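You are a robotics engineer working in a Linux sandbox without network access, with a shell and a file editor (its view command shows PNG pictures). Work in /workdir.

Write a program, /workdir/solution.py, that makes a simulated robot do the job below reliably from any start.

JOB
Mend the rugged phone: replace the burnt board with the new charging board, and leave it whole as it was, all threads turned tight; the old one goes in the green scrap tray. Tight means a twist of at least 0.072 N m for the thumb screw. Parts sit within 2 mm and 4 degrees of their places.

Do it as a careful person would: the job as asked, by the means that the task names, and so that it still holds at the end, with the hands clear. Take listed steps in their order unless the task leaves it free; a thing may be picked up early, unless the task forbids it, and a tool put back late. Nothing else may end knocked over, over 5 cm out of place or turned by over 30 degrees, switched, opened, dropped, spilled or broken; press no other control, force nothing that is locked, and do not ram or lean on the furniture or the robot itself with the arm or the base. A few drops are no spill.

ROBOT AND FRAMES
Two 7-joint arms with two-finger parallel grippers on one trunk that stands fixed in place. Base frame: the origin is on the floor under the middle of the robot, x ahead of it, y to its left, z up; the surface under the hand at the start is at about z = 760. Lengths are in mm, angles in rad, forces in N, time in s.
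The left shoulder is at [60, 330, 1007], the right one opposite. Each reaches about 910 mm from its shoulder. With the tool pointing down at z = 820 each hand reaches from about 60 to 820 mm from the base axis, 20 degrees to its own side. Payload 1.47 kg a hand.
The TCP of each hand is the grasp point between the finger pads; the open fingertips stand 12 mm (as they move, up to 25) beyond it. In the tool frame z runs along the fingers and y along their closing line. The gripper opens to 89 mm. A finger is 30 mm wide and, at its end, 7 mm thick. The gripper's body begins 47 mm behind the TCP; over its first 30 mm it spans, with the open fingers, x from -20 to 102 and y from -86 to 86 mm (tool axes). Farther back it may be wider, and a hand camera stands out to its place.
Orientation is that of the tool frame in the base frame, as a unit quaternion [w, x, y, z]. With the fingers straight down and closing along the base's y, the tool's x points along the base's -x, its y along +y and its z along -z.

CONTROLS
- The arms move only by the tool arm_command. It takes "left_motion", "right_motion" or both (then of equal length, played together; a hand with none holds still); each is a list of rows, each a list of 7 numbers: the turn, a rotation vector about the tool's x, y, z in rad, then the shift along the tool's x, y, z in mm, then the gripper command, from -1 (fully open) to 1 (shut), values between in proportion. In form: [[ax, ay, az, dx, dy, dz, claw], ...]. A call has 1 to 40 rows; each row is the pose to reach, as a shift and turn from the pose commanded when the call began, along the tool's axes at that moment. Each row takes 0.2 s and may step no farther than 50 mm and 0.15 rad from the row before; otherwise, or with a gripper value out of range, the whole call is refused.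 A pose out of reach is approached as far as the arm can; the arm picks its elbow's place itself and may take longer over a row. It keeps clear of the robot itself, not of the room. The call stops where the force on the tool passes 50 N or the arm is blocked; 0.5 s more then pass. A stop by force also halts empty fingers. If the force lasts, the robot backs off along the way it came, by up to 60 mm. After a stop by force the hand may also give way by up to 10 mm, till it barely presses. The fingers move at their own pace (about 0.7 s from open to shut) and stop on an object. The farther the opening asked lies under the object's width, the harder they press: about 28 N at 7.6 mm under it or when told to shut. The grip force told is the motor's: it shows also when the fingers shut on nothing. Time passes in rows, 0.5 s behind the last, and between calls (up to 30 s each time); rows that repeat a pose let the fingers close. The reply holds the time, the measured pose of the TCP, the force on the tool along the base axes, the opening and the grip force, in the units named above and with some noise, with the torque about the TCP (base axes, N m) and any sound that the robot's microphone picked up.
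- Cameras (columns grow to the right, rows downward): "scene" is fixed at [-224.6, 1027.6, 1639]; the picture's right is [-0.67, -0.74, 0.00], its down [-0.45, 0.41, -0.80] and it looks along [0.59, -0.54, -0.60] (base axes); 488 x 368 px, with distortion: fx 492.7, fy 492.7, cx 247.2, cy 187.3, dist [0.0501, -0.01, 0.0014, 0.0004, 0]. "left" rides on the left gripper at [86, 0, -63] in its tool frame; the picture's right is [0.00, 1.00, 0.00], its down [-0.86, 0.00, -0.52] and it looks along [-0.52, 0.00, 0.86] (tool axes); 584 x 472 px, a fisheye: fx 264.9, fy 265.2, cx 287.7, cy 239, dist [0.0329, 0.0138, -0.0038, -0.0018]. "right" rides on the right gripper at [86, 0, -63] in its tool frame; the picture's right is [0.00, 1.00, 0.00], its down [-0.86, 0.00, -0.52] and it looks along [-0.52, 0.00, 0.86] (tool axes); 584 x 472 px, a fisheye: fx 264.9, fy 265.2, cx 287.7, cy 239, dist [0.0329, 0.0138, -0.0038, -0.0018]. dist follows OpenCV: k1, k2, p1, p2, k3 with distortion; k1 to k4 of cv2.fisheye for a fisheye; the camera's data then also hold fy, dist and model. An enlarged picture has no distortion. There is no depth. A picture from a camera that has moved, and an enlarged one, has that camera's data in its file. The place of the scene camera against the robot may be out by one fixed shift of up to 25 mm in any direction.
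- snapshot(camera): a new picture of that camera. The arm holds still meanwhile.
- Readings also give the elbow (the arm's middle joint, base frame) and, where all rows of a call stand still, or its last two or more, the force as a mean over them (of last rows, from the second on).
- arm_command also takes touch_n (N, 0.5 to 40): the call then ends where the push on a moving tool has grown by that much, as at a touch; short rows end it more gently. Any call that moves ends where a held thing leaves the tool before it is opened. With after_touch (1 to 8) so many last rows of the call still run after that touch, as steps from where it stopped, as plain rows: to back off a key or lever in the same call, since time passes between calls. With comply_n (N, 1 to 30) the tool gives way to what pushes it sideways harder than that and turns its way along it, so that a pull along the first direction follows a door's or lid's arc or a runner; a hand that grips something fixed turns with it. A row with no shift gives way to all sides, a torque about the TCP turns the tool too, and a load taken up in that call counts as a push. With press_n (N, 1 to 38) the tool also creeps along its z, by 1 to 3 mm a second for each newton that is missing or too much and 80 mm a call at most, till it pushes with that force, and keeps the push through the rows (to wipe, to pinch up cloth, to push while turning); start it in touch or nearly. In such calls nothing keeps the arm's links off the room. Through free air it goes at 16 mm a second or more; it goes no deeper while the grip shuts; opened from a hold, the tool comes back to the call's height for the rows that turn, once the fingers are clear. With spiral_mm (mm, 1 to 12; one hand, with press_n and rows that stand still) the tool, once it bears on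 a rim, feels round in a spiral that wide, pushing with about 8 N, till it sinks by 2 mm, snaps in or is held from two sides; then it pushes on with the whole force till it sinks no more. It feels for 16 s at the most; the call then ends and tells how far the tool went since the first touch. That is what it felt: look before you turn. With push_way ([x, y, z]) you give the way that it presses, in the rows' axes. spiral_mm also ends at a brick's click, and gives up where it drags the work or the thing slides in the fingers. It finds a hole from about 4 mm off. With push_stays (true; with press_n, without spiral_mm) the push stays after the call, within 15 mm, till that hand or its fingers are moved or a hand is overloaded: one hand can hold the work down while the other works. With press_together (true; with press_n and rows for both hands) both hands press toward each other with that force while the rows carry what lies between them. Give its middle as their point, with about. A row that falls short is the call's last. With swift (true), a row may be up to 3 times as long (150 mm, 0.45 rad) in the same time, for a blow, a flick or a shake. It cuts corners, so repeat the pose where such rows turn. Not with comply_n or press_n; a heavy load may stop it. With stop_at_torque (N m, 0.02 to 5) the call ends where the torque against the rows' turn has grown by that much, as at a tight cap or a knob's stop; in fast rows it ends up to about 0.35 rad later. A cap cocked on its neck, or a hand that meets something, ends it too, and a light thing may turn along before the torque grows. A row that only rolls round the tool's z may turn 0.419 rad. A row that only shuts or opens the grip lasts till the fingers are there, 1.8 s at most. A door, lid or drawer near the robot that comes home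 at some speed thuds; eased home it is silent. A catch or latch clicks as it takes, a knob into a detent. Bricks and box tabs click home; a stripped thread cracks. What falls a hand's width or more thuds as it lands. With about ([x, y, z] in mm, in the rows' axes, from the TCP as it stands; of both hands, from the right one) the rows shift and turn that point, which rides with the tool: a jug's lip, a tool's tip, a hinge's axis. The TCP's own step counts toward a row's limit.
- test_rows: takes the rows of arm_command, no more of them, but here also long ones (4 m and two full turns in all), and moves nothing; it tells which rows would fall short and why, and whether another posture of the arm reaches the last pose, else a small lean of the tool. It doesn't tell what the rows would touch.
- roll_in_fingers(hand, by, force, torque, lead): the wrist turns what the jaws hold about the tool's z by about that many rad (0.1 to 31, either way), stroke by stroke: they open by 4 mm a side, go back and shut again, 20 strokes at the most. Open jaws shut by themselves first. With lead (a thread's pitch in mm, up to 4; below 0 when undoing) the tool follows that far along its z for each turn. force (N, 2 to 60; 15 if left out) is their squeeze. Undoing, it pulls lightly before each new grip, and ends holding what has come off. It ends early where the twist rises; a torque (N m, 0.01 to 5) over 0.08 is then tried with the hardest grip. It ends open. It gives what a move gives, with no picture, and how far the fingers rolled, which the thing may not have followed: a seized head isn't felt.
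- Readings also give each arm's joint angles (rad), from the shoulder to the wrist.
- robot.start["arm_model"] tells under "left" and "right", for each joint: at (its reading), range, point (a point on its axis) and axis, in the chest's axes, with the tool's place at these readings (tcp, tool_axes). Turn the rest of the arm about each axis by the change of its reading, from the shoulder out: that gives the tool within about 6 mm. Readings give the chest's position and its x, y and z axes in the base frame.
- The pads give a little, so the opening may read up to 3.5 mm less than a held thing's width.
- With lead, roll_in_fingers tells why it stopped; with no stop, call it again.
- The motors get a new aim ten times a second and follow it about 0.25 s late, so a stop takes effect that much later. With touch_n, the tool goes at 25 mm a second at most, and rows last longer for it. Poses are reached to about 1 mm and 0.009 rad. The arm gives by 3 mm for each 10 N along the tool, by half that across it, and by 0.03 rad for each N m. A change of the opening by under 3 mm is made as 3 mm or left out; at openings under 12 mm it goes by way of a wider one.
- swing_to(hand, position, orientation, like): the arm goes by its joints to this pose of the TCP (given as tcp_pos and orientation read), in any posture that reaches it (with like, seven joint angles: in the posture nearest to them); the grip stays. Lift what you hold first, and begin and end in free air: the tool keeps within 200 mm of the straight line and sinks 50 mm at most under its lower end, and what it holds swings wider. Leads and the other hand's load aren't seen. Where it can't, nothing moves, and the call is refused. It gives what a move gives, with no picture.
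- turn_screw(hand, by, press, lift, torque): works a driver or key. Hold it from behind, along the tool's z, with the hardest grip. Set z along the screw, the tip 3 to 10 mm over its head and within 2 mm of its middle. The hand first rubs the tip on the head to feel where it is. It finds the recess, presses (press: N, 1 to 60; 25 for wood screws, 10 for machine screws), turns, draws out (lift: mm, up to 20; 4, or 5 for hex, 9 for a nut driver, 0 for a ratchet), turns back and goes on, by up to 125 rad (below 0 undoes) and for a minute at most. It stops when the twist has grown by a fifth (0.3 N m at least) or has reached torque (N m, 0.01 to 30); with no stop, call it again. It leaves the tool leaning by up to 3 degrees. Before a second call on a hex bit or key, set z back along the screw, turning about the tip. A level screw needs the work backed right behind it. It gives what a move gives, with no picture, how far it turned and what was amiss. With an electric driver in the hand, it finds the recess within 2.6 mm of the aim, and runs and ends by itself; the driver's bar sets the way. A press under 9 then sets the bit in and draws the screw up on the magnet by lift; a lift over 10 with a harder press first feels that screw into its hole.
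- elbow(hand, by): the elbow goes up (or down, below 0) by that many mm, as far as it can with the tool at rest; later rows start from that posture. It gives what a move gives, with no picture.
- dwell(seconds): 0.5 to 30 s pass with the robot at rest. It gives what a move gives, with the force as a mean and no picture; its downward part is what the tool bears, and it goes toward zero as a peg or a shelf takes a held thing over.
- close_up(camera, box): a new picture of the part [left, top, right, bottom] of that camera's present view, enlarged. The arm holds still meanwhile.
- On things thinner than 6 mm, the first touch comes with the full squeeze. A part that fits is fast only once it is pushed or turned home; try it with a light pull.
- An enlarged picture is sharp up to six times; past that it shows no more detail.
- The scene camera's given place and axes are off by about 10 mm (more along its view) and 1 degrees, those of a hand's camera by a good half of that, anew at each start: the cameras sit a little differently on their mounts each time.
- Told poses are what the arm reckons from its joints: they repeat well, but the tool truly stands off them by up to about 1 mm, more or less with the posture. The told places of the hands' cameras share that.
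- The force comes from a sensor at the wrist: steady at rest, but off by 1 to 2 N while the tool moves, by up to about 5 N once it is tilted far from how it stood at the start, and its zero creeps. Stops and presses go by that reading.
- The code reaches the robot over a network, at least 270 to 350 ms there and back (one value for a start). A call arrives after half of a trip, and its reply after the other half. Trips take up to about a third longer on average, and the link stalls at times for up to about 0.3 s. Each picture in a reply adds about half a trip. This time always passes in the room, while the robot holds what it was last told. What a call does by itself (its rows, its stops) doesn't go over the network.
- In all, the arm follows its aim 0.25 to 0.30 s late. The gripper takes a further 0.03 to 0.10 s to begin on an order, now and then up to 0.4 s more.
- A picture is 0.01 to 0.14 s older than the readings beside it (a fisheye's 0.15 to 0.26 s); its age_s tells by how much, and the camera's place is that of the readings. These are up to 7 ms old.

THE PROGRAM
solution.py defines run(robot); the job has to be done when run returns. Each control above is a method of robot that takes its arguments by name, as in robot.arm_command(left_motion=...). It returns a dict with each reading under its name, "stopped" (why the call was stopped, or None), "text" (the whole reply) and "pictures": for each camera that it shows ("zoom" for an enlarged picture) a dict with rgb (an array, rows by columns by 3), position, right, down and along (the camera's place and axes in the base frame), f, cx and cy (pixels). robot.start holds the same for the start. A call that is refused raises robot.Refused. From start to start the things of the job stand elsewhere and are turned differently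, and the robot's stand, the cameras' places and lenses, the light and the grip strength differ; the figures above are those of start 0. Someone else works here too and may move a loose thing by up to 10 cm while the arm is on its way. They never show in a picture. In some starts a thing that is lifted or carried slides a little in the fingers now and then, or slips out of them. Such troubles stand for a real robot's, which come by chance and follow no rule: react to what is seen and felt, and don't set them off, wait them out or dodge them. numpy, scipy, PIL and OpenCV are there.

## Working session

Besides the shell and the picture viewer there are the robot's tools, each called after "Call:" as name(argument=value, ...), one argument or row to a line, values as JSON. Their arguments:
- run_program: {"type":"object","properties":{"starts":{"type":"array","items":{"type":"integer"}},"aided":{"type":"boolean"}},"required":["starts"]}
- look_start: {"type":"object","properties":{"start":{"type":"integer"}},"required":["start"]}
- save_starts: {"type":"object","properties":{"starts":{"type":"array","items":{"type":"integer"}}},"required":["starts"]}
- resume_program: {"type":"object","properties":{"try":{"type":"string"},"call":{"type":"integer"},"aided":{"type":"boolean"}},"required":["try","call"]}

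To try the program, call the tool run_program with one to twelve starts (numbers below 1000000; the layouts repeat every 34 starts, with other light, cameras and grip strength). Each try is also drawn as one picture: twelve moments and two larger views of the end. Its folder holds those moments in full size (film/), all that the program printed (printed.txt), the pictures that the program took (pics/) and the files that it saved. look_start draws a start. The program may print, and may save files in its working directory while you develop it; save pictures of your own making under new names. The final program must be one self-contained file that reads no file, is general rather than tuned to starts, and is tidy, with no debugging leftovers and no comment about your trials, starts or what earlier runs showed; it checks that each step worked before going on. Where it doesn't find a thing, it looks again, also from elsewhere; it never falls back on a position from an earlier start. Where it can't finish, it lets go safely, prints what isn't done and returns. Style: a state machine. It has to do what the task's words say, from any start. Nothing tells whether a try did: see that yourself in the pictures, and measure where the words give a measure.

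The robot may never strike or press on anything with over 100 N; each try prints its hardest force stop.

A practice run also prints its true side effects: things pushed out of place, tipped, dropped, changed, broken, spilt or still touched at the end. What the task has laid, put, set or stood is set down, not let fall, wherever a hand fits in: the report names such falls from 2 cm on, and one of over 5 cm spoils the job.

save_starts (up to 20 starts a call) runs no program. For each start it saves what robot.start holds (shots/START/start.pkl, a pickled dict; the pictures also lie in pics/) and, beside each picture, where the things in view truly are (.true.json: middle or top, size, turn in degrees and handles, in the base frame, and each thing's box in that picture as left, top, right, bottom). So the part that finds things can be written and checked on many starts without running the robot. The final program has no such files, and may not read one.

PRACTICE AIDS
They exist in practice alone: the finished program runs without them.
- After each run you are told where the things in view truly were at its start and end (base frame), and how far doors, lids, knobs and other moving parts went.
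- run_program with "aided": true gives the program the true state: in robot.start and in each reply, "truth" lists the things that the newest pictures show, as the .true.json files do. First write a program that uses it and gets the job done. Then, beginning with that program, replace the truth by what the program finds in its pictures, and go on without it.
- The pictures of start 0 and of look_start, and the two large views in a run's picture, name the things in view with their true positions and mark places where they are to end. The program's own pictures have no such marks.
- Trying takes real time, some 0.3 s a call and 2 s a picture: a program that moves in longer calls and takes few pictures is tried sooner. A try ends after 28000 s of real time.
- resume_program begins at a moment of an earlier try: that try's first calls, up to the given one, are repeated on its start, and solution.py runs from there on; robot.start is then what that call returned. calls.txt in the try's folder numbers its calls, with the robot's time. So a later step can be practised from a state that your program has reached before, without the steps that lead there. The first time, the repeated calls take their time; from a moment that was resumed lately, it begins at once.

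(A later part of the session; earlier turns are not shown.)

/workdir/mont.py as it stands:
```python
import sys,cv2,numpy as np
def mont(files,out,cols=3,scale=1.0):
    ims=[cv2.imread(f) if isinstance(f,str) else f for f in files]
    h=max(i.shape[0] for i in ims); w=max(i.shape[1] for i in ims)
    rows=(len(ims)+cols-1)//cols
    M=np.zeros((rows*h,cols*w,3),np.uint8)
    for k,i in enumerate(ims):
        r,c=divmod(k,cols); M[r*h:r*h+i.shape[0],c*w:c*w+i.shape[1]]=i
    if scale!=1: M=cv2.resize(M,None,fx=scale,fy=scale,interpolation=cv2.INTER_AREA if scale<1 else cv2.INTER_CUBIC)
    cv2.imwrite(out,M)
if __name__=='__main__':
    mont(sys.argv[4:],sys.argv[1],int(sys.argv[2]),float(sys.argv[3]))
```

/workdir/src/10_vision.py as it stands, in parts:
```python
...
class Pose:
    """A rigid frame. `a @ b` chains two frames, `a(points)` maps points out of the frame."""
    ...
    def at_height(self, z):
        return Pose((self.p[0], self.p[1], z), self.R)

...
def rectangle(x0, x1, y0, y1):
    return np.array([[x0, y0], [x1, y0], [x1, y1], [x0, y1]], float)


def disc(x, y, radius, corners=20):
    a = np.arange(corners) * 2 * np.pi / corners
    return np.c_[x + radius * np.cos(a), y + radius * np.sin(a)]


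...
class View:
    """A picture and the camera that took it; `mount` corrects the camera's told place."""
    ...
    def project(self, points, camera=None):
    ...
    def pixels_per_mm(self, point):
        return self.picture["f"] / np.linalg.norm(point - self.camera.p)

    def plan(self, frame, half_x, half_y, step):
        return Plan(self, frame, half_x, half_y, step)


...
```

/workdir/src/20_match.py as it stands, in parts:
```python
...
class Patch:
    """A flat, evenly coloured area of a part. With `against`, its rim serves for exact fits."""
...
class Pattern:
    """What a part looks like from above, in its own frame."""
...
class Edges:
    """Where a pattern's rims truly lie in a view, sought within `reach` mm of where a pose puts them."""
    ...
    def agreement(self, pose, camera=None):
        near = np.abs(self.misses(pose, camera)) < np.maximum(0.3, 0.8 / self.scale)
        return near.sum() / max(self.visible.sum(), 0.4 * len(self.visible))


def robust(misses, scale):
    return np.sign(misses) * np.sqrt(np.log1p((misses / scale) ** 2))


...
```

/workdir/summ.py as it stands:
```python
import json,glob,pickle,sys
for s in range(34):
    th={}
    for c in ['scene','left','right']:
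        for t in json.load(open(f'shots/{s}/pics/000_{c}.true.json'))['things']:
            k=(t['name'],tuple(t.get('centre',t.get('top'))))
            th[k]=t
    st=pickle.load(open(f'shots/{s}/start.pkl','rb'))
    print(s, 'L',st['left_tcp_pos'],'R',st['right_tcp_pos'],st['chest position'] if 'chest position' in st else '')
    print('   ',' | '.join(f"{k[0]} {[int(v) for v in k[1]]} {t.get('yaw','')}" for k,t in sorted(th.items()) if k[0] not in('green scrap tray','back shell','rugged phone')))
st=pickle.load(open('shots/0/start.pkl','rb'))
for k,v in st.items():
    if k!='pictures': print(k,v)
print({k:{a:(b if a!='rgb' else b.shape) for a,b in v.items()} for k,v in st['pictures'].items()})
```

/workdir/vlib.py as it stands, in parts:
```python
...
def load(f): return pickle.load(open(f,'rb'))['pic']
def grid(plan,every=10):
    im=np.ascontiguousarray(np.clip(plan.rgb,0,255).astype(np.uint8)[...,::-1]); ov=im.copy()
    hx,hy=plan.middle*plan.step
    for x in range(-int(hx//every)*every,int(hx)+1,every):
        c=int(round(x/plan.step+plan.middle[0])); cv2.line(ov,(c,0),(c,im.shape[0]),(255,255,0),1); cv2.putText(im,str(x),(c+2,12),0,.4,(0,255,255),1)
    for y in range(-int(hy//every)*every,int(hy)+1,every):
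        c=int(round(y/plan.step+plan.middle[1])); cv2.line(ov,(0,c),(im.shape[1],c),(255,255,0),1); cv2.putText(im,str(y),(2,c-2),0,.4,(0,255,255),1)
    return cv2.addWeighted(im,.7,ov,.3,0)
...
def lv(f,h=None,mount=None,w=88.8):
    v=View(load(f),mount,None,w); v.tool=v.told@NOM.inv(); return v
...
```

View /workdir/v/a.png

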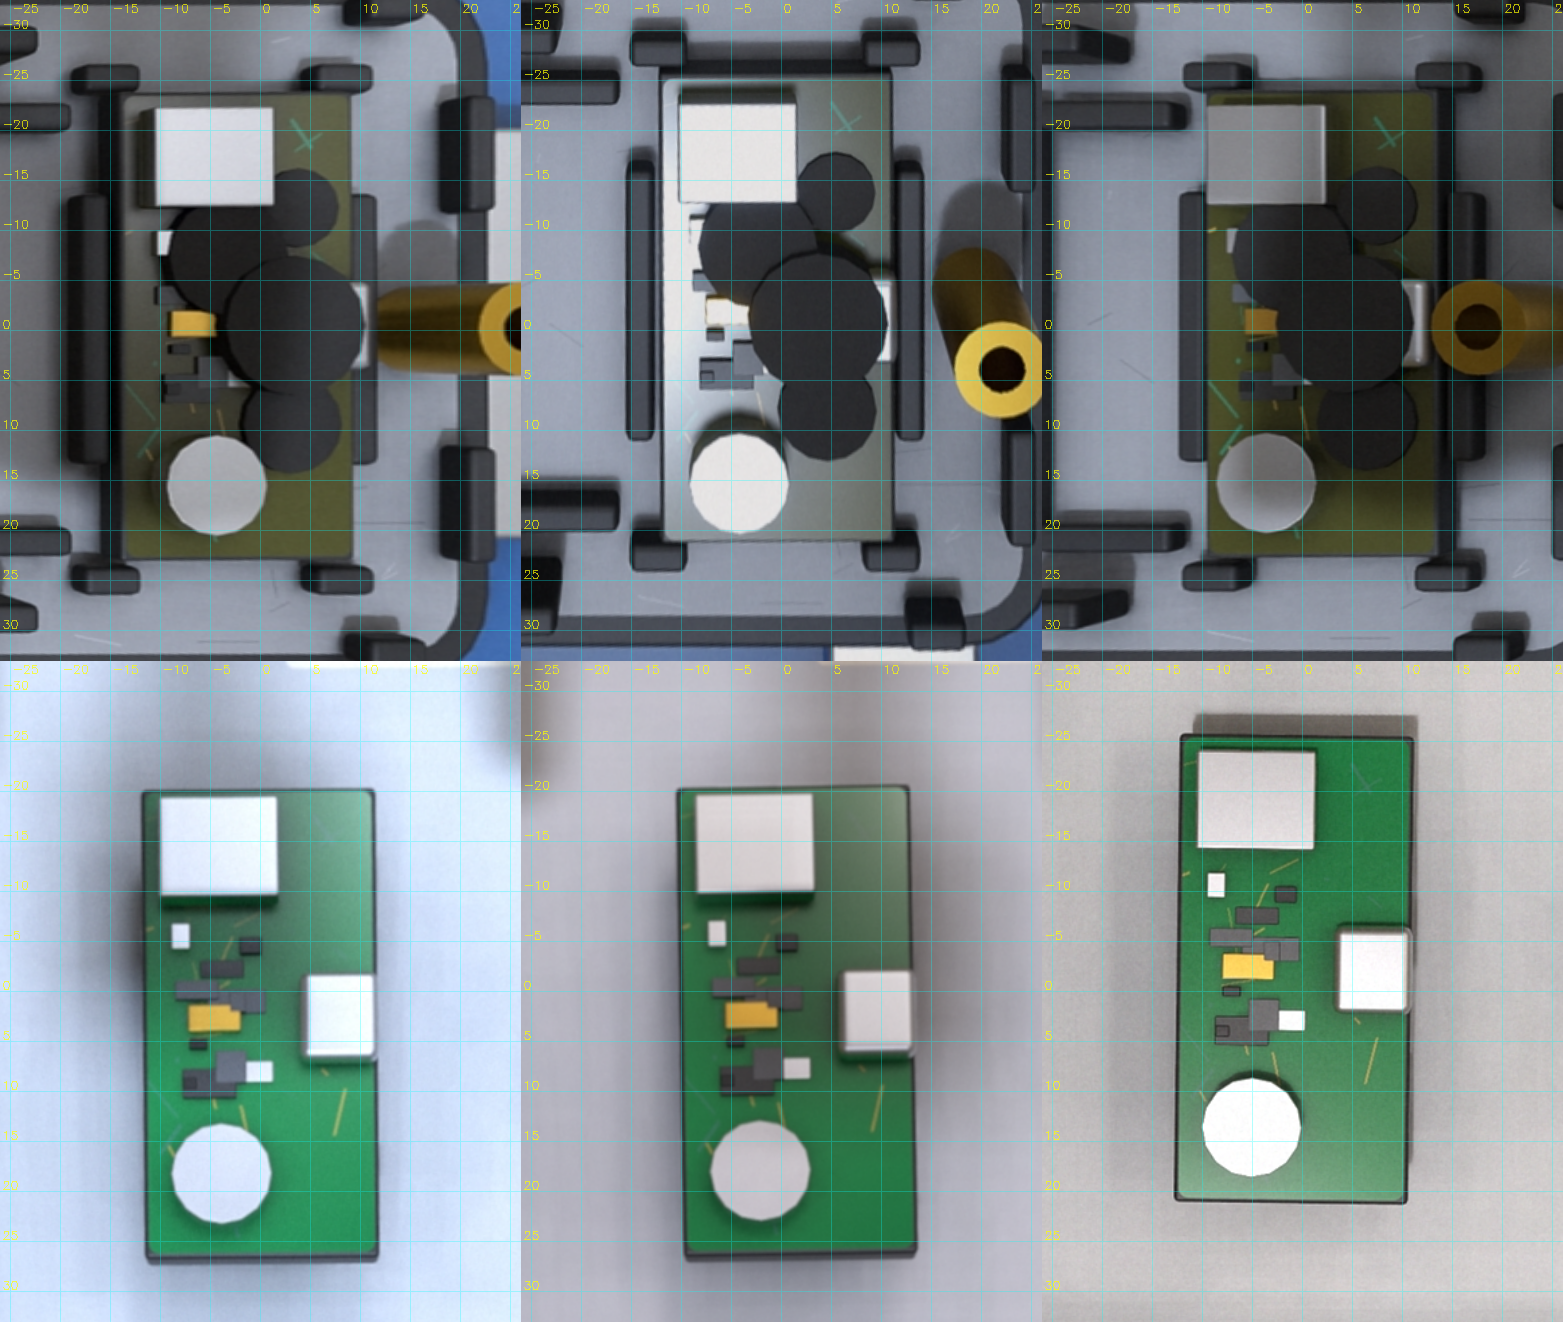

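```bash
cd /workdir && cat > t8.py <<'E'
from vlib import *
import json
ims=[]
for s in map(int,sys.argv[1:]):
    S=pickle.load(open(f'shots/{s}/start.pkl','rb'))
    row=[]
    for c in ('left','right'):
        v=View(S['pictures'][c]); pl=v.plan(Pose((680,-50,760)),340,520,2.0)
        im=(pl.rgb*pl.seen[...,None]).astype(np.uint8)[::-1,:,::-1].copy()
        cv2.putText(im,f'{s} {c}',(5,20),0,.7,(255,255,255),2); ims.append(im)
    print(s,S['left_tcp_pos'],S['right_tcp_pos'],S['left_orientation'],S['right_orientation'])
mont(ims,'v/a.png',6)
E
python3 t8.py 0 2 11 17 21 29; python3 summ.py | head -40
```

```text
0 [399.9, 232.7, 1084.6] [438.0, -149.9, 1032.6] [0.0, -0.002, 1.0, 0.0] [0.0, 0.0, 1.0, 0.0]
2 [420.9, 192.8, 1065.9] [451.1, -103.1, 1021.2] [0.0, 0.0, 1.0, 0.0] [0.0, 0.0, 1.0, 0.0]
11 [425.6, 180.9, 1012.2] [429.4, -174.0, 1036.3] [0.0, 0.0, 1.0, 0.0] [0.001, 0.0, 1.0, 0.0]
17 [504.2, 88.5, 1041.2] [352.4, -169.3, 1099.5] [0.0, 0.0, 1.0, 0.0] [-0.002, 0.0, 1.0, -0.001]
21 [450.5, 105.0, 1031.3] [403.5, -286.2, 1082.7] [-0.001, -0.001, 1.0, 0.001] [0.0, 0.001, 1.0, -0.001]
29 [437.5, 150.7, 1032.3] [361.0, -151.9, 1107.4] [0.0, -0.002, 1.0, 0.0] [0.001, 0.0, 1.0, -0.001]
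0 L [399.9, 232.7, 1084.6] R [438.0, -149.9, 1032.6] [0.0, -0.1, 1007.1]
    charging board [676, 279, 774] -82.0 | phone holder [541, -2, 769] -64.0 | red cloth [609, -368, 786]  | scrap tray [490, 213, 772] -95.0 | screw dish [715, -225, 767] -90.0 | spare part tray [675, 243, 767] -82.0 | thumb screw [507, 67, 797] -64.0 | thumb screw [575, -71, 797] -64.0
1 L [388.7, 52.2, 1063.2] R [393.9, -243.5, 1108.5] [0.0, 0.1, 1006.9]
    charging board [746, 91, 774] -92.0 | phone holder [607, -255, 769] -63.0 | scrap tray [585, 63, 772] -109.0 | thumb screw [572, -186, 797] -63.0 | thumb screw [642, -323, 797] -63.0
2 L [420.9, 192.8, 1065.9] R [451.1, -103.1, 1021.2] [0.0, -0.0, 1007.0]
    charging board [796, 286, 774] -103.0 | phone holder [623, 0, 769] -110.0 | red cloth [709, -368, 786]  | scrap tray [634, 258, 772] -100.0 | thumb screw [597, -72, 797] -110.0 | thumb screw [650, 73, 797] -110.0
3 L [452.5, 99.2, 1033.1] R [433.1, -296.2, 1004.4] [-0.0, -0.1, 1007.0]
    charging board [809, 109, 774] -75.0 | phone holder [631, -174, 769] -118.0 | red cloth [709, -468, 786]  | scrap tray [614, 88, 772] -105.0 | thumb screw [595, -242, 797] -118.0 | thumb screw [667, -106, 797] -118.0
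4 L [422.3, 189.7, 1021.2] R [370.0, -129.1, 1073.5] [-0.0, 0.2, 1006.9]
    charging board [782, 198, 774] -90.0 | phone holder [564, -36, 769] -87.0 | scrap tray [641, 194, 772] -91.0 | spare part tray [775, 163, 767] -90.0 | thumb screw [560, 41, 797] -87.0 | thumb screw [568, -113, 797] -87.0
5 L [416.9, 201.4, 1082.0] R [408.2, -216.4, 1024.9] [-0.1, -0.1, 1007.0]
    charging board [715, 235, 774] -85.0 | phone holder [561, -99, 769] -81.0 | red cloth [659, -418, 786]  | scrap tray [559, 157, 772] -106.0 | screw dish [765, -275, 767] -90.0 | spare part tray [712, 200, 767] -85.0 | thumb screw [549, -23, 797] -81.0 | thumb screw [572, -176, 797] -81.0
6 L [438.3, 149.6, 1006.6] R [342.0, -190.9, 1108.5] [0.0, -0.1, 1006.9]
    charging board [727, 110, 774] -87.0 | phone holder [560, -133, 769] -94.0 | rugged phone leaflet [620, 478, 893] -99.0 | scrap tray [557, 141, 772] -109.0 | spare part tray [723, 75, 767] -87.0 | thumb screw [555, -210, 797] -94.0 | thumb screw [565, -56, 797] -94.0
7 L [435.6, 155.7, 1001.2] R [386.2, -254.8, 1104.9] [0.1, -0.0, 1006.9]
    charging board [855, 142, 774] -83.0 | phone holder [674, -201, 769] -104.0 | scrap tray [699, 82, 772] -112.0 | thumb screw [654, -276, 797] -104.0 | thumb screw [693, -127, 797] -104.0
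8 L [455.7, 80.9, 1000.1] R [373.1, -274.5, 1108.5] [0.0, 0.0, 1006.9]
    charging board [735, 133, 774] -75.0 | phone holder [616, -263, 769] -89.0 | scrap tray [551, 108, 772] -88.0 | spare part tray [739, 98, 767] -75.0 | thumb screw [614, -186, 797] -89.0 | thumb screw [618, -340, 797] -89.0
9 L [437.0, 152.5, 1040.7] R [351.3, -173.2, 1106.1] [-0.1, -0.2, 1007.1]
    charging board [731, 263, 774] -93.0 | phone holder [521, -103, 769] -69.0 | scrap tray [566, 217, 772] 86.0 | spare part tray [722, 228, 767] -93.0 | thumb screw [494, -31, 797] -69.0 | thumb screw [548, -175, 797] -69.0
10 L [383.2, 81.4, 1097.6] R [432.3, -319.3, 1034.7] [-0.1, -0.0, 1007.0]
    charging board [739, 104, 774] -93.0 | phone holder [609, -161, 769] -124.0 | red cloth [659, -518, 786]  | scrap tray [543, 42, 772] -90.0 | screw dish [765, -375, 767] -90.0 | thumb screw [566, -225, 797] -124.0 | thumb screw [652, -97, 797] -124.0
11 L [425.6, 180.9, 1012.2] R [429.4, -174.0, 1036.3] [0.2, -0.0, 1007.0]
    charging board [871, 185, 774] -89.0 | phone holder [702, -93, 769] -52.0 | scrap tray [680, 139, 772] -89.0 | thumb screw [654, -32, 797] -52.0 | thumb screw [749, -153, 797] -52.0
12 L [446.2, 120.2, 1042.1] R [302.6, -648.5, 1106.1] [0.2, -0.1, 1007.0]
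    charging board [789, 140, 774] -93.0 | phone holder [633, -202, 769] -75.0 | scrap tray [631, 68, 772] 164.0 | spare part tray [781, 105, 767] -93.0 | thumb screw [613, -127, 797] -75.0 | thumb screw [654, -276, 797] -75.0
13 L [385.1, 71.4, 1093.2] R [415.7, -203.8, 1053.1] [0.1, -0.2, 1007.0]
    charging board [784, 130, 774] -91.0 | phone holder [600, -155, 769] -68.0 | scrap tray [564, 81, 772] -72.0 | thumb screw [571, -84, 797] -68.0 | thumb screw [630, -226, 797] -68.0
14 L [378.1, 103.8, 1090.6] R [415.4, -203.2, 1028.5] [0.0, 0.1, 1006.8]
    charging board [768, 119, 774] -87.0 | phone holder [611, -159, 769] -88.0 | red cloth [659, -468, 786]  | scrap tray [606, 134, 772] -95.0 | thumb screw [608, -82, 797] -88.0 | thumb screw [615, -236, 797] -88.0
15 L [418.5, 197.6, 1012.2] R [465.0, -237.1, 1017.4] [-0.1, 0.1, 1007.1]
    charging board [879, 201, 774] -87.0 | phone holder [717, -121, 769] -84.0 | red cloth [759, -418, 786]  | scrap tray [645, 151, 772] -77.0 | thumb screw [710, -45, 797] -84.0 | thumb screw [725, -198, 797] -84.0
16 L [452.7, 97.1, 1052.4] R [397.3, -236.1, 1052.8] [0.0, 0.2, 1006.9]
    charging board [803, 119, 774] -71.0 | phone holder [659, -143, 769] -47.0 | scrap tray [618, 60, 772] 21.0 | thumb screw [606, -87, 797] -47.0 | thumb screw [711, -199, 797] -47.0
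17 L [504.2, 88.5, 1041.2] R [352.4, -169.3, 1099.5] [0.1, -0.1, 1007.0]
    charging board [769, 107, 774] -87.0 | phone holder [582, -161, 769] -62.0 | rugged phone leaflet [706, 390, 893] -93.0 | scrap tray [547, 86, 772] -81.0 | spare part tray [765, 72, 767] -87.0 | thumb screw [546, -93, 797] -62.0 | thumb screw [617, -229, 797] -62.0
18 L [443.8, 131.3, 1040.7] R [555.3, -310.2, 1027.2] [-0.0, -0.0, 1007.1]
    charging board [762, 131, 774] -82.0 | phone holder [614, -145, 769] -81.0 | red cloth [659, -468, 786]  | rugged phone leaflet [678, 433, 893] -81.0 | scrap tray [580, 96, 772] -97.0 | screw dish [765, -325, 767] -90.0 | spare part tray [761, 96, 767] -82.0 | temperature dial [863, -428, 790]  | thumb screw [602, -69, 797] -81.0 | thumb screw [626, -222, 797] -81.0 | warming plate switch [872, -465, 791] 
19 L [390.3, 35.2, 1099.7] R [451.5, -341.6, 1045.2] [0.0, -0.0, 1007.0]
    charging board [754, 124, 774] -79.0 | phone holder [588, -274, 769] -125.0 | red cloth [659, -518, 786]  | scrap tray [602, 7, 772] 83.0 | screw dish [765, -375, 767] -90.0 | thumb screw [544, -337, 797] -125.0 | thumb screw [632, -210, 797] -125.0
```

View /workdir/v/a.png

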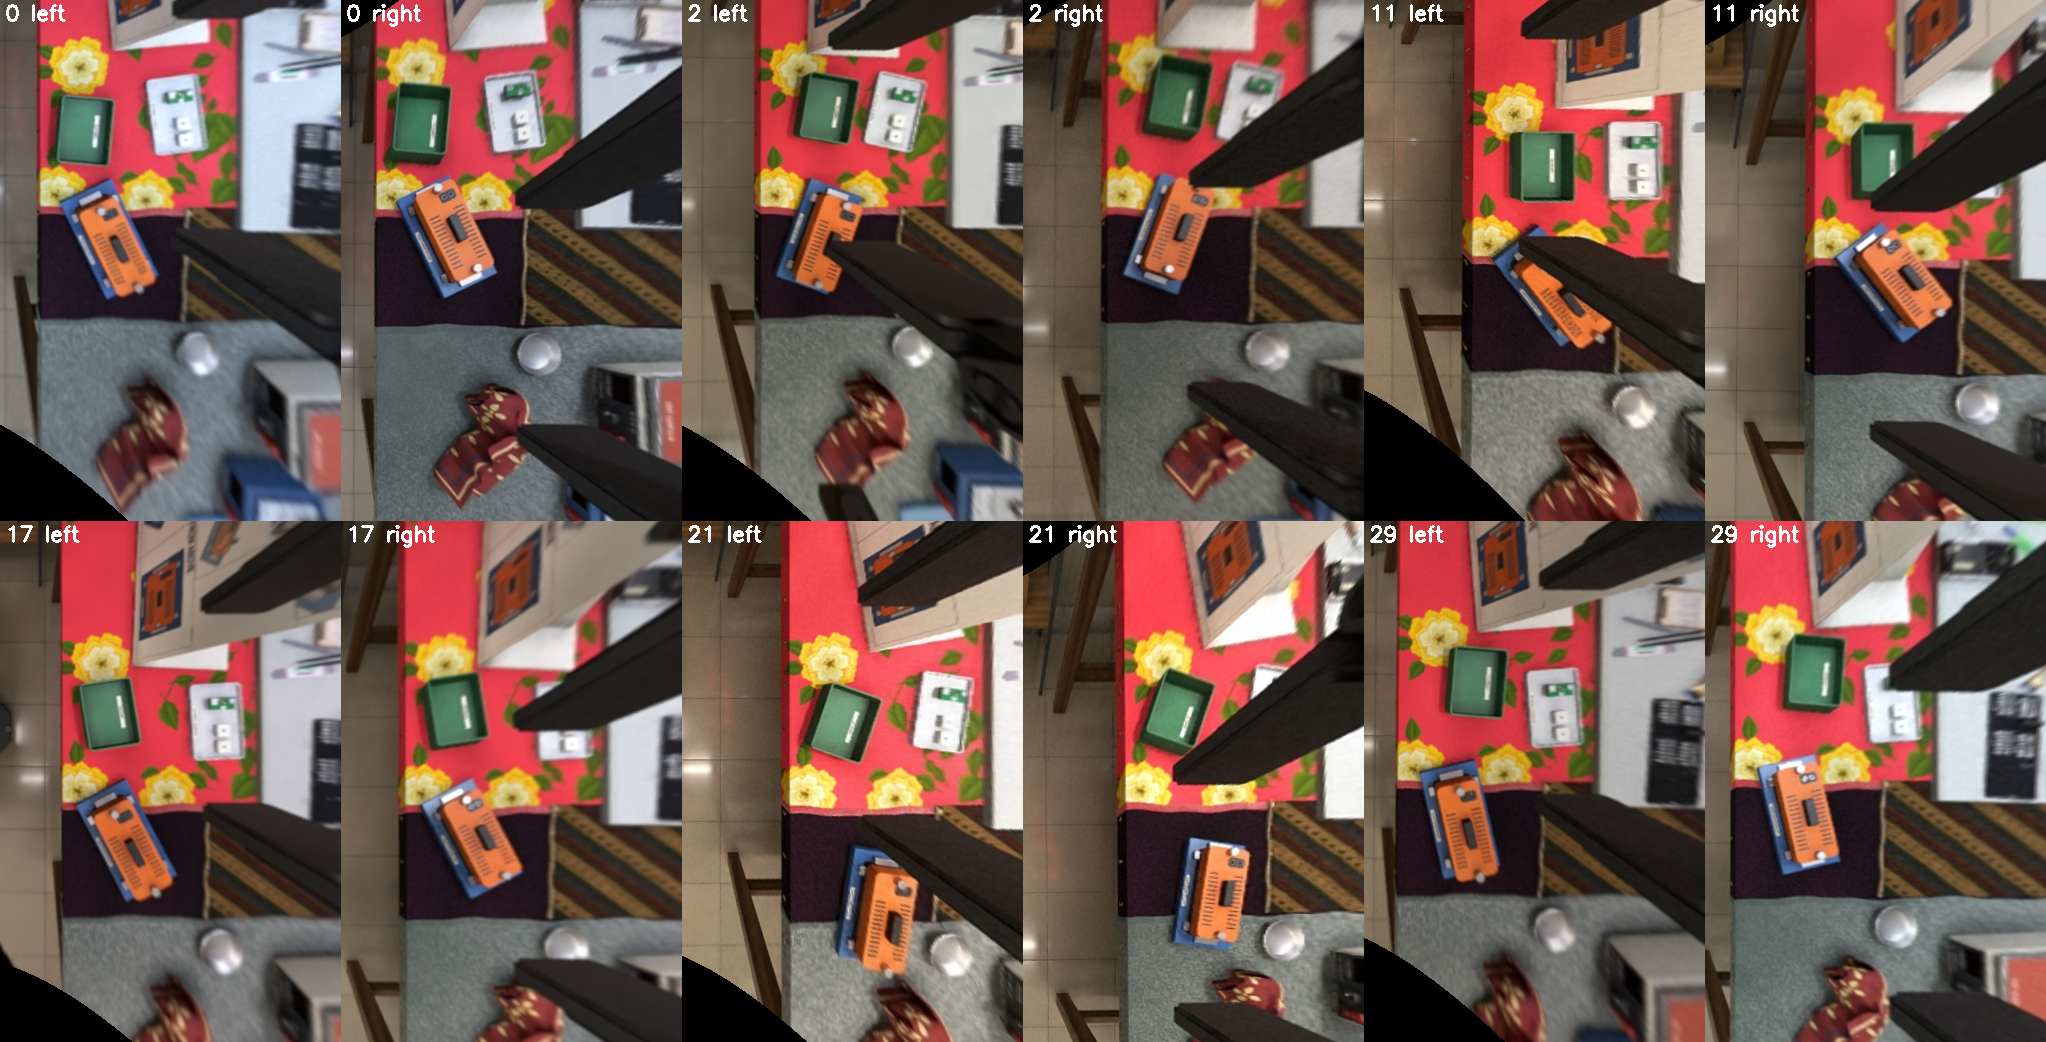

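```bash
cd /workdir && cat > t9.py <<'E'
from vlib import *
M=pickle.load(open('mounts.pkl','rb'))
m=Pose(*M[0]['right']); F=Pose(*M[0]['pose'])
for n in 'in0_a in0_b in0_c in1_a in1_b in2_a in2_b'.split():
    v=lv(f'runs/007_start0/{n}.pkl','right',m); c=F.inv()(v.camera.p); d=F.R.T@v.camera.R[:,2]; print(n,c,(c-d*c[2]/d[2])[:2],round(v.pixels_per_mm(F.p),1))
L=lambda n,u,z,hx,hy,st:grid(lv(f'runs/007_start0/{n}.pkl','right',m).plan((F@Pose((u,0,0))).at_height(z),hx,hy,st),5)
mont([L('in0_a',-55,787,32,34,.1),L('in0_b',3,793,38,34,.1),L('in0_c',56,793,28,34,.1),L('in1_a',-55,787,32,34,.1),L('in1_b',3,793,38,34,.1),L('in2_b',56,793,28,34,.1)],'v/a.png',3,.85)
E
python3 t9.py
```

```text
in0_a [ -9.87 -84.33 146.27] [-2.63  2.37] 7.6
in0_b [ -9.87 -84.33 146.37] [-2.63  2.44] 8.1
in0_c [ -9.87 -84.33 146.27] [-2.63  2.37] 7.5
in1_a [-43.96   0.44 126.08] [31.49  2.48] 8.0
in1_b [-43.96   0.44 126.08] [31.49  2.49] 7.6
in2_a [104.    -0.93 127.17] [28.53 -2.99] 6.3
in2_b [104.1   -0.98 127.17] [28.63 -3.05] 6.4
```

View /workdir/v/a.png

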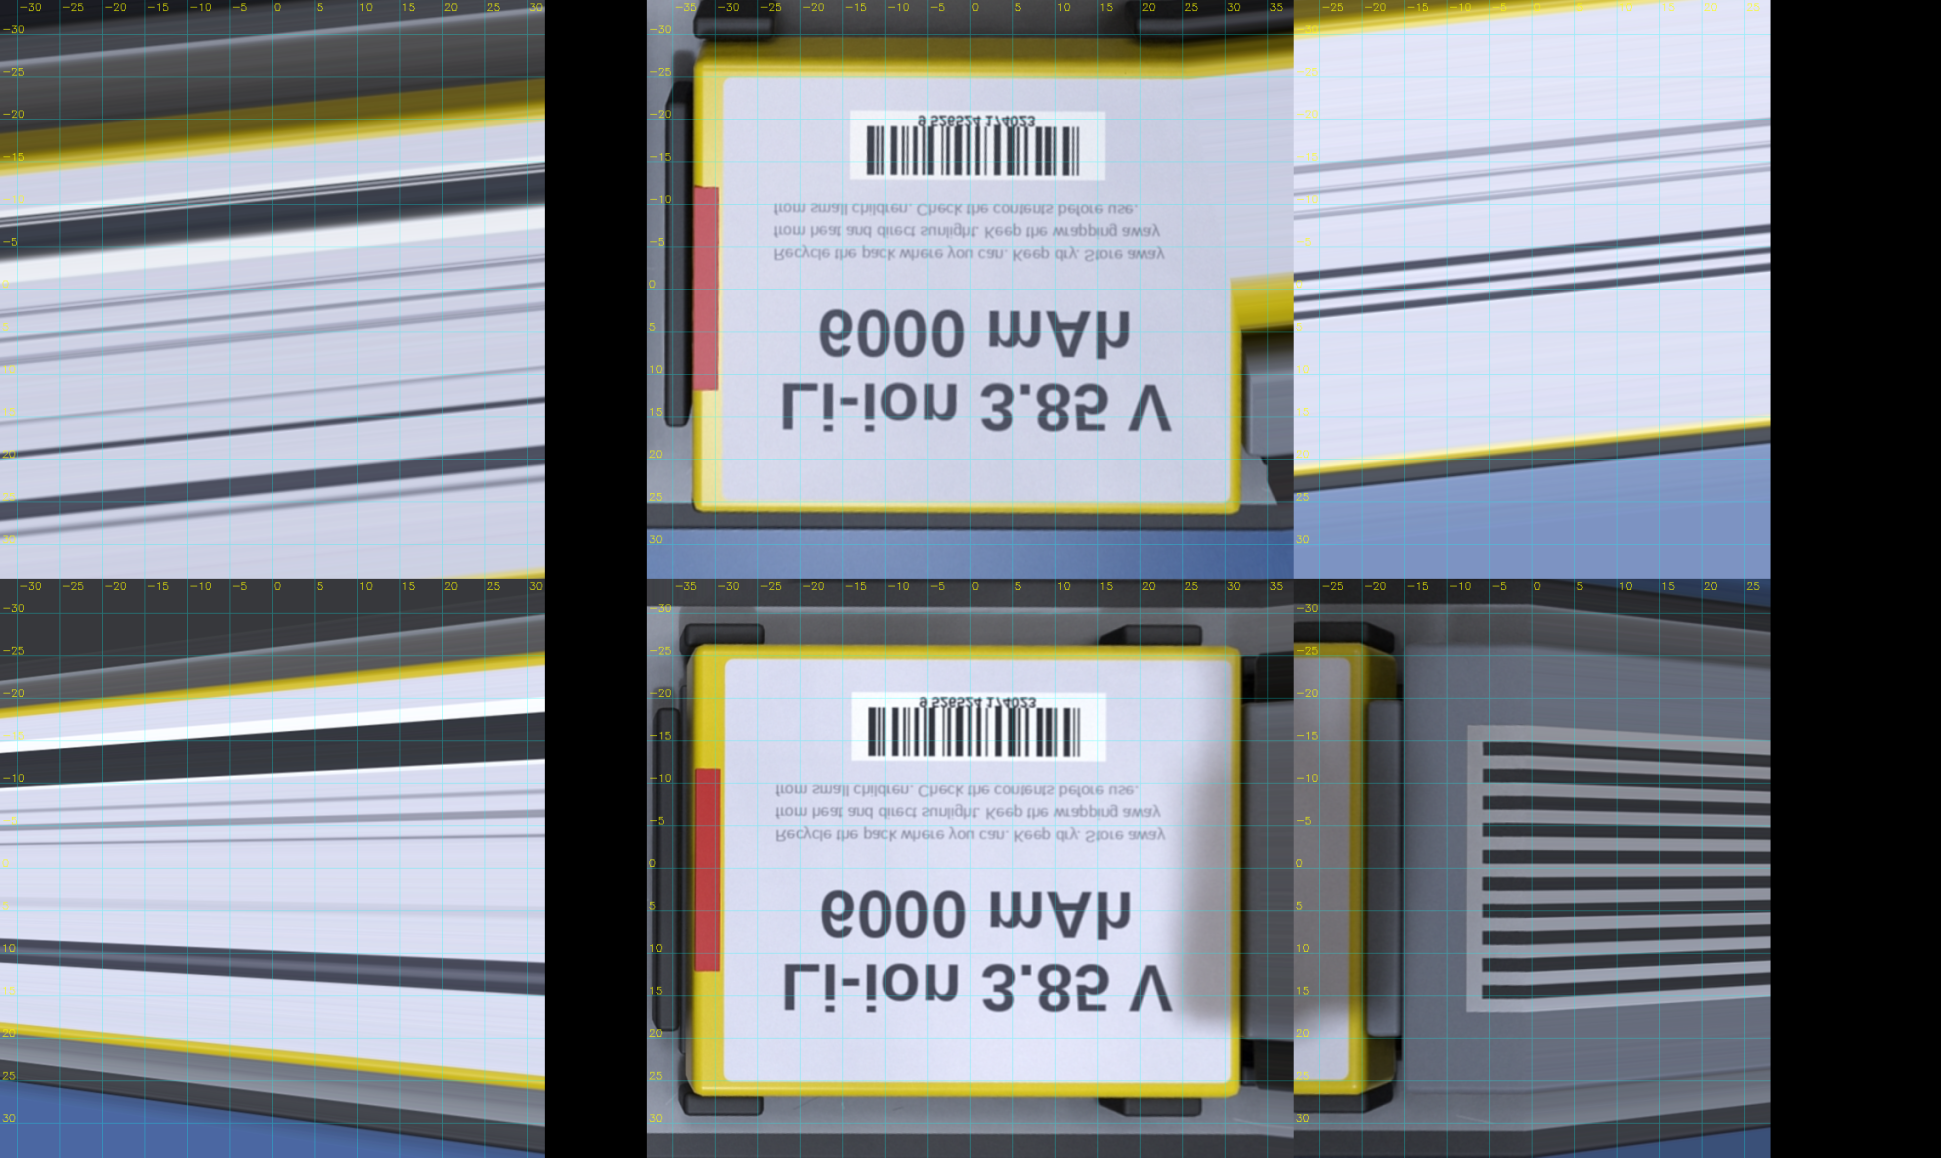

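```bash
cd /workdir && cat > t10.py <<'E'
from vlib import *
M=pickle.load(open('mounts.pkl','rb'))
m=Pose(*M[0]['right']); F=Pose(*M[0]['pose']).at_height(0)
V7=lambda *n:[lv(f'runs/007_start0/{x}.pkl','right',m) for x in n]
V8=lambda *n:[lv(f'runs/008_start0/{x}.pkl','right',m) for x in n]
def measure(name,views,shape,x,col,ag,fixz=False):
    x=np.array(x,float); z0=x[-1]
    mk=lambda x:Pattern([Patch(o,x[-1],col,ag) for o in shape(*x[:-1])],1.0)
    for reach in (1.5,1,.6,.5):
        P=mk(x); E=[Edges(v,P,F,reach) for v in views]
        # linear model of points in x
        J=[]
        for k in range(len(x)):
            d=x.copy(); d[k]+=1e-5; Q=mk(d)
            J.append((Q.points-P.points)/1e-5)
        J=np.array(J)
        def err(d):
            out=[]
            for e in E:
                if not e.used.any(): continue
                pts=(P.points+np.tensordot(d,J,1))[e.used]
                out.append(robust(((e.view.project(F(pts))-e.pixels)*e.across).sum(1)/e.scale,.2))
            return np.r_[np.concatenate(out),d*.05,(x[-1]+d[-1]-z0)*(100 if fixz else 0)]
        x=x+least_squares(err,np.zeros(len(x))).x
    P=mk(x); print(name,x,[round(Edges(v,P,F,.6).agreement(F),2) for v in views])
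R=lambda a,b,c,d:[rectangle(a,b,c,d)]
D=lambda a,b,r:[disc(a,b,r)]
far=V7('in0','in0_all','in1','in2')+V8('spk1','brd1','brd2','brd3','brd4','spk_up','bat_up')
measure('can',far,R,(-66.1,-55.2,-27.1,-6.2,786),(220,220,230),(50,70,130))
measure('lens1',far,D,(-62,8,3.8,788),(30,30,35),(200,200,210))
measure('lens2',far,D,(-62,21,3.8,788),(30,30,35),(200,200,210))
measure('hole-',far,D,(-77.3,0,2.2,793),(30,20,5),(200,160,50))
near=V8('spk1z','brd2z','brd3z','brd4z','brd1z')+V7('in0_all')
measure('hole+',near,D,(76.5,0,2.2,793),(30,20,5),(200,160,50))
measure('rim+',near,D,(76.5,0,4.4,793),(200,160,50),(120,120,130))
measure('label',V7('in0_b','in1_b','in2_a','in0_all'),R,(-26.2,33.6,-25.1,25.1,793),(220,220,240),(220,200,40))
G=lambda u,v,h,w,p:[rectangle(u-h,u+h,v+p*k-w,v+p*k+w) for k in np.arange(10)-4.5]
sp=V8('spk1z')+V7('in0_all','in2_b','in1_a')
measure('slots',sp,G,(55.6,0,5.9,.8,3.2,793),(50,50,55),(200,200,200))
measure('plate',sp,R,(47.6,63.6,-17.1,17.1,793),(200,200,200),(110,110,125))
B=V8('brd1z','brd2z','brd3z','brd4z')
measure('bcan',B,R,(45.8,57.7,-22.6,-12.7,786.6),(220,220,220),(60,60,40))
measure('motor',B,D,(52,15.4,5,786.6),(220,220,220),(60,60,40))
for s in (0,17,21,2):
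    m=Pose(*M[s]['right']); F=Pose(*M[s]['pose']).at_height(0)
    V=[lv(f'runs/009_start{s}/{n}.pkl','right',m) for n in('r0z','r1z','r2z')]
    measure('screw-',V,D,(-77,0,6.2,805),(200,200,210),(200,110,60));measure('screw+',V,D,(77,0,6.2,805),(200,200,210),(200,110,60))
E
python3 t10.py; python3 -c "
import json;d=json.load(open('/workdir/shots/0/pics/000_scene.true.json'));print(json.dumps(d)[:1500])" || ls shots/0/pics
```

```text
can [-68.13 -56.38 -26.41  -4.2  785.05] [np.float64(1.0), np.float64(0.67), np.float64(1.0), np.float64(0.27), np.float64(1.0), np.float64(0.62), np.float64(0.85), np.float64(0.79), np.float64(0.17), np.float64(0.91), np.float64(0.95)]
lens1 [-62.42   7.8    3.27 789.24] [np.float64(1.0), np.float64(0.2), np.float64(1.0), np.float64(1.0), np.float64(1.0), np.float64(0.7), np.float64(1.0), np.float64(1.0), np.float64(1.0), np.float64(0.6), np.float64(0.45)]
lens2 [-62.46  20.82   3.25 789.24] [np.float64(1.0), np.float64(0.2), np.float64(1.0), np.float64(1.0), np.float64(1.0), np.float64(0.85), np.float64(0.9), np.float64(1.0), np.float64(0.8), np.float64(0.8), np.float64(0.3)]
hole- [-77.29  -0.3    2.06 792.82] [np.float64(1.0), np.float64(0.85), np.float64(1.0), np.float64(0.75), np.float64(1.0), np.float64(0.75), np.float64(1.0), np.float64(0.95), np.float64(0.45), np.float64(0.0), np.float64(1.0)]
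hole+ [ 76.74  -0.15   2.19 792.84] [np.float64(1.0), np.float64(1.0), np.float64(1.0), np.float64(1.0), np.float64(1.0), np.float64(0.4)]
rim+ [ 76.73  -0.16   4.56 792.8 ] [np.float64(0.8), np.float64(1.0), np.float64(0.95), np.float64(0.85), np.float64(1.0), np.float64(0.3)]
label [-26.07  33.99 -24.74  25.37 792.56] [np.float64(0.68), np.float64(1.0), np.float64(0.71), np.float64(0.6)]
slots [ 55.78   0.57   5.95   0.78   3.19 792.53] [np.float64(0.0), np.float64(1.0), np.float64(0.51), np.float64(1.0)]
{"time_s": 0.0, "things": [{"name": "phone holder", "centre": [541.0, -2.0, 769.0], "size": [210.0, 112.0, 19.0], "yaw": -64.0, "tilt": 0, "foot_top_z": [760.0, 779.0], "box": [306, 141, 358, 186]}, {"name": "rugged phone", "centre": [541.0, -2.0, 783.0], "size": [172.0, 76.0, 21.0], "yaw": -64.0, "tilt": 0, "foot_top_z": [772.0, 793.0], "box": [314, 149, 350, 178]}, {"name": "charging board", "centre": [676.0, 279.0, 774.0], "size": [24.0, 48.0, 6.0], "yaw": -82.0, "tilt": 0, "foot_top_z": [771.0, 777.0], "box": [228, 172, 245, 182]}, {"name": "back shell", "centre": [541.0, -2.0, 794.0], "size": [172.0, 76.0, 26.0], "yaw": -64.0, "tilt": 0, "foot_top_z": [781.0, 807.0], "box": [314, 138, 351, 175]}, {"name": "thumb screw", "centre": [507.0, 67.0, 797.0], "size": [14.0, 14.0, 16.0], "yaw": -64.0, "tilt": 0, "foot_top_z": [789.0, 805.0], "box": [324, 164, 329, 169]}, {"name": "thumb screw", "centre": [575.0, -71.0, 797.0], "size": [14.0, 14.0, 16.0], "yaw": -64.0, "tilt": 0, "foot_top_z": [789.0, 805.0]}, {"name": "green scrap tray", "top": [490.0, 213.0, 764.0], "size": [116.0, 86.0], "yaw": -95.0}, {"name": "scrap tray", "centre": [490.0, 213.0, 772.0], "size": [130.0, 100.0, 24.0], "yaw": -95.0, "tilt": 0, "foot_top_z": [760.0, 784.0], "box": [270, 178, 325, 218]},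 {"name": "red cloth", "centre": [609.0, -368.0, 786.0], "corners": [[662.0, -307.0, 790.0], [589.0, -283.0, 800.0], [518.0, -456.0, 775.0], [603.0, -493.0, 770.0]], "top_z": 831.0, "own_corners": [[618.0, -289.0Traceback (most recent call last):
  File "/workdir/t10.py", line 40, in <module>
    measure('plate',sp,R,(47.6,63.6,-17.1,17.1,793),(200,200,200),(110,110,125))
    ~~~~~~~^^^^^^^^^^^^^^^^^^^^^^^^^^^^^^^^^^^^^^^^^^^^^^^^^^^^^^^^^^^^^^^^^^^^^
  File "/workdir/t10.py", line 15, in measure
    J.append((Q.points-P.points)/1e-5)
              ~~~~~~~~^~~~~~~~~
ValueError: operands could not be broadcast together with shapes (98,3) (100,3) 
```

```bash
cd /workdir && sed -i 's/for o in shape(\*x\[:-1\])\],1.0)/for o in shape(*x[:-1])],0.9713)/; s/\[round(Edges(v,P,F,.6).agreement(F),2) for v in views\]/np.array([Edges(v,P,F,.6).agreement(F) for v in views])/' t10.py && python3 t10.py | tail -12
```

```text
slots [ 55.77   0.56   5.95   0.78   3.19 792.54] [0.   1.   0.55 1.  ]
plate [ 47.95  63.78 -16.58  17.33 792.41] [0.67 0.9  0.79 1.  ]
bcan [ 46.04  57.83 -22.31 -12.54 786.28] [1.   0.77 1.   0.77]
motor [ 52.03  15.52   5.01 786.51] [1.   0.85 0.9  1.  ]
screw- [-77.25  -0.07   6.5  804.34] [0.97 1.   0.28]
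screw+ [ 76.79  -0.06   6.52 804.13] [0.65 0.72 1.  ]
screw- [-77.25   0.05   6.61 803.92] [1.   1.   0.07]
screw+ [ 76.79  -0.     6.59 804.18] [0.62 0.65 0.95]
screw- [-77.25   0.04   6.5  804.17] [0.72 1.   0.75]
screw+ [ 76.77  -0.01   6.44 804.03] [0.88 1.   0.88]
screw- [-77.3    0.02   6.54 804.17] [1.   1.   0.72]
screw+ [ 76.78   0.     6.57 804.1 ] [0.88 0.85 0.8 ]
```

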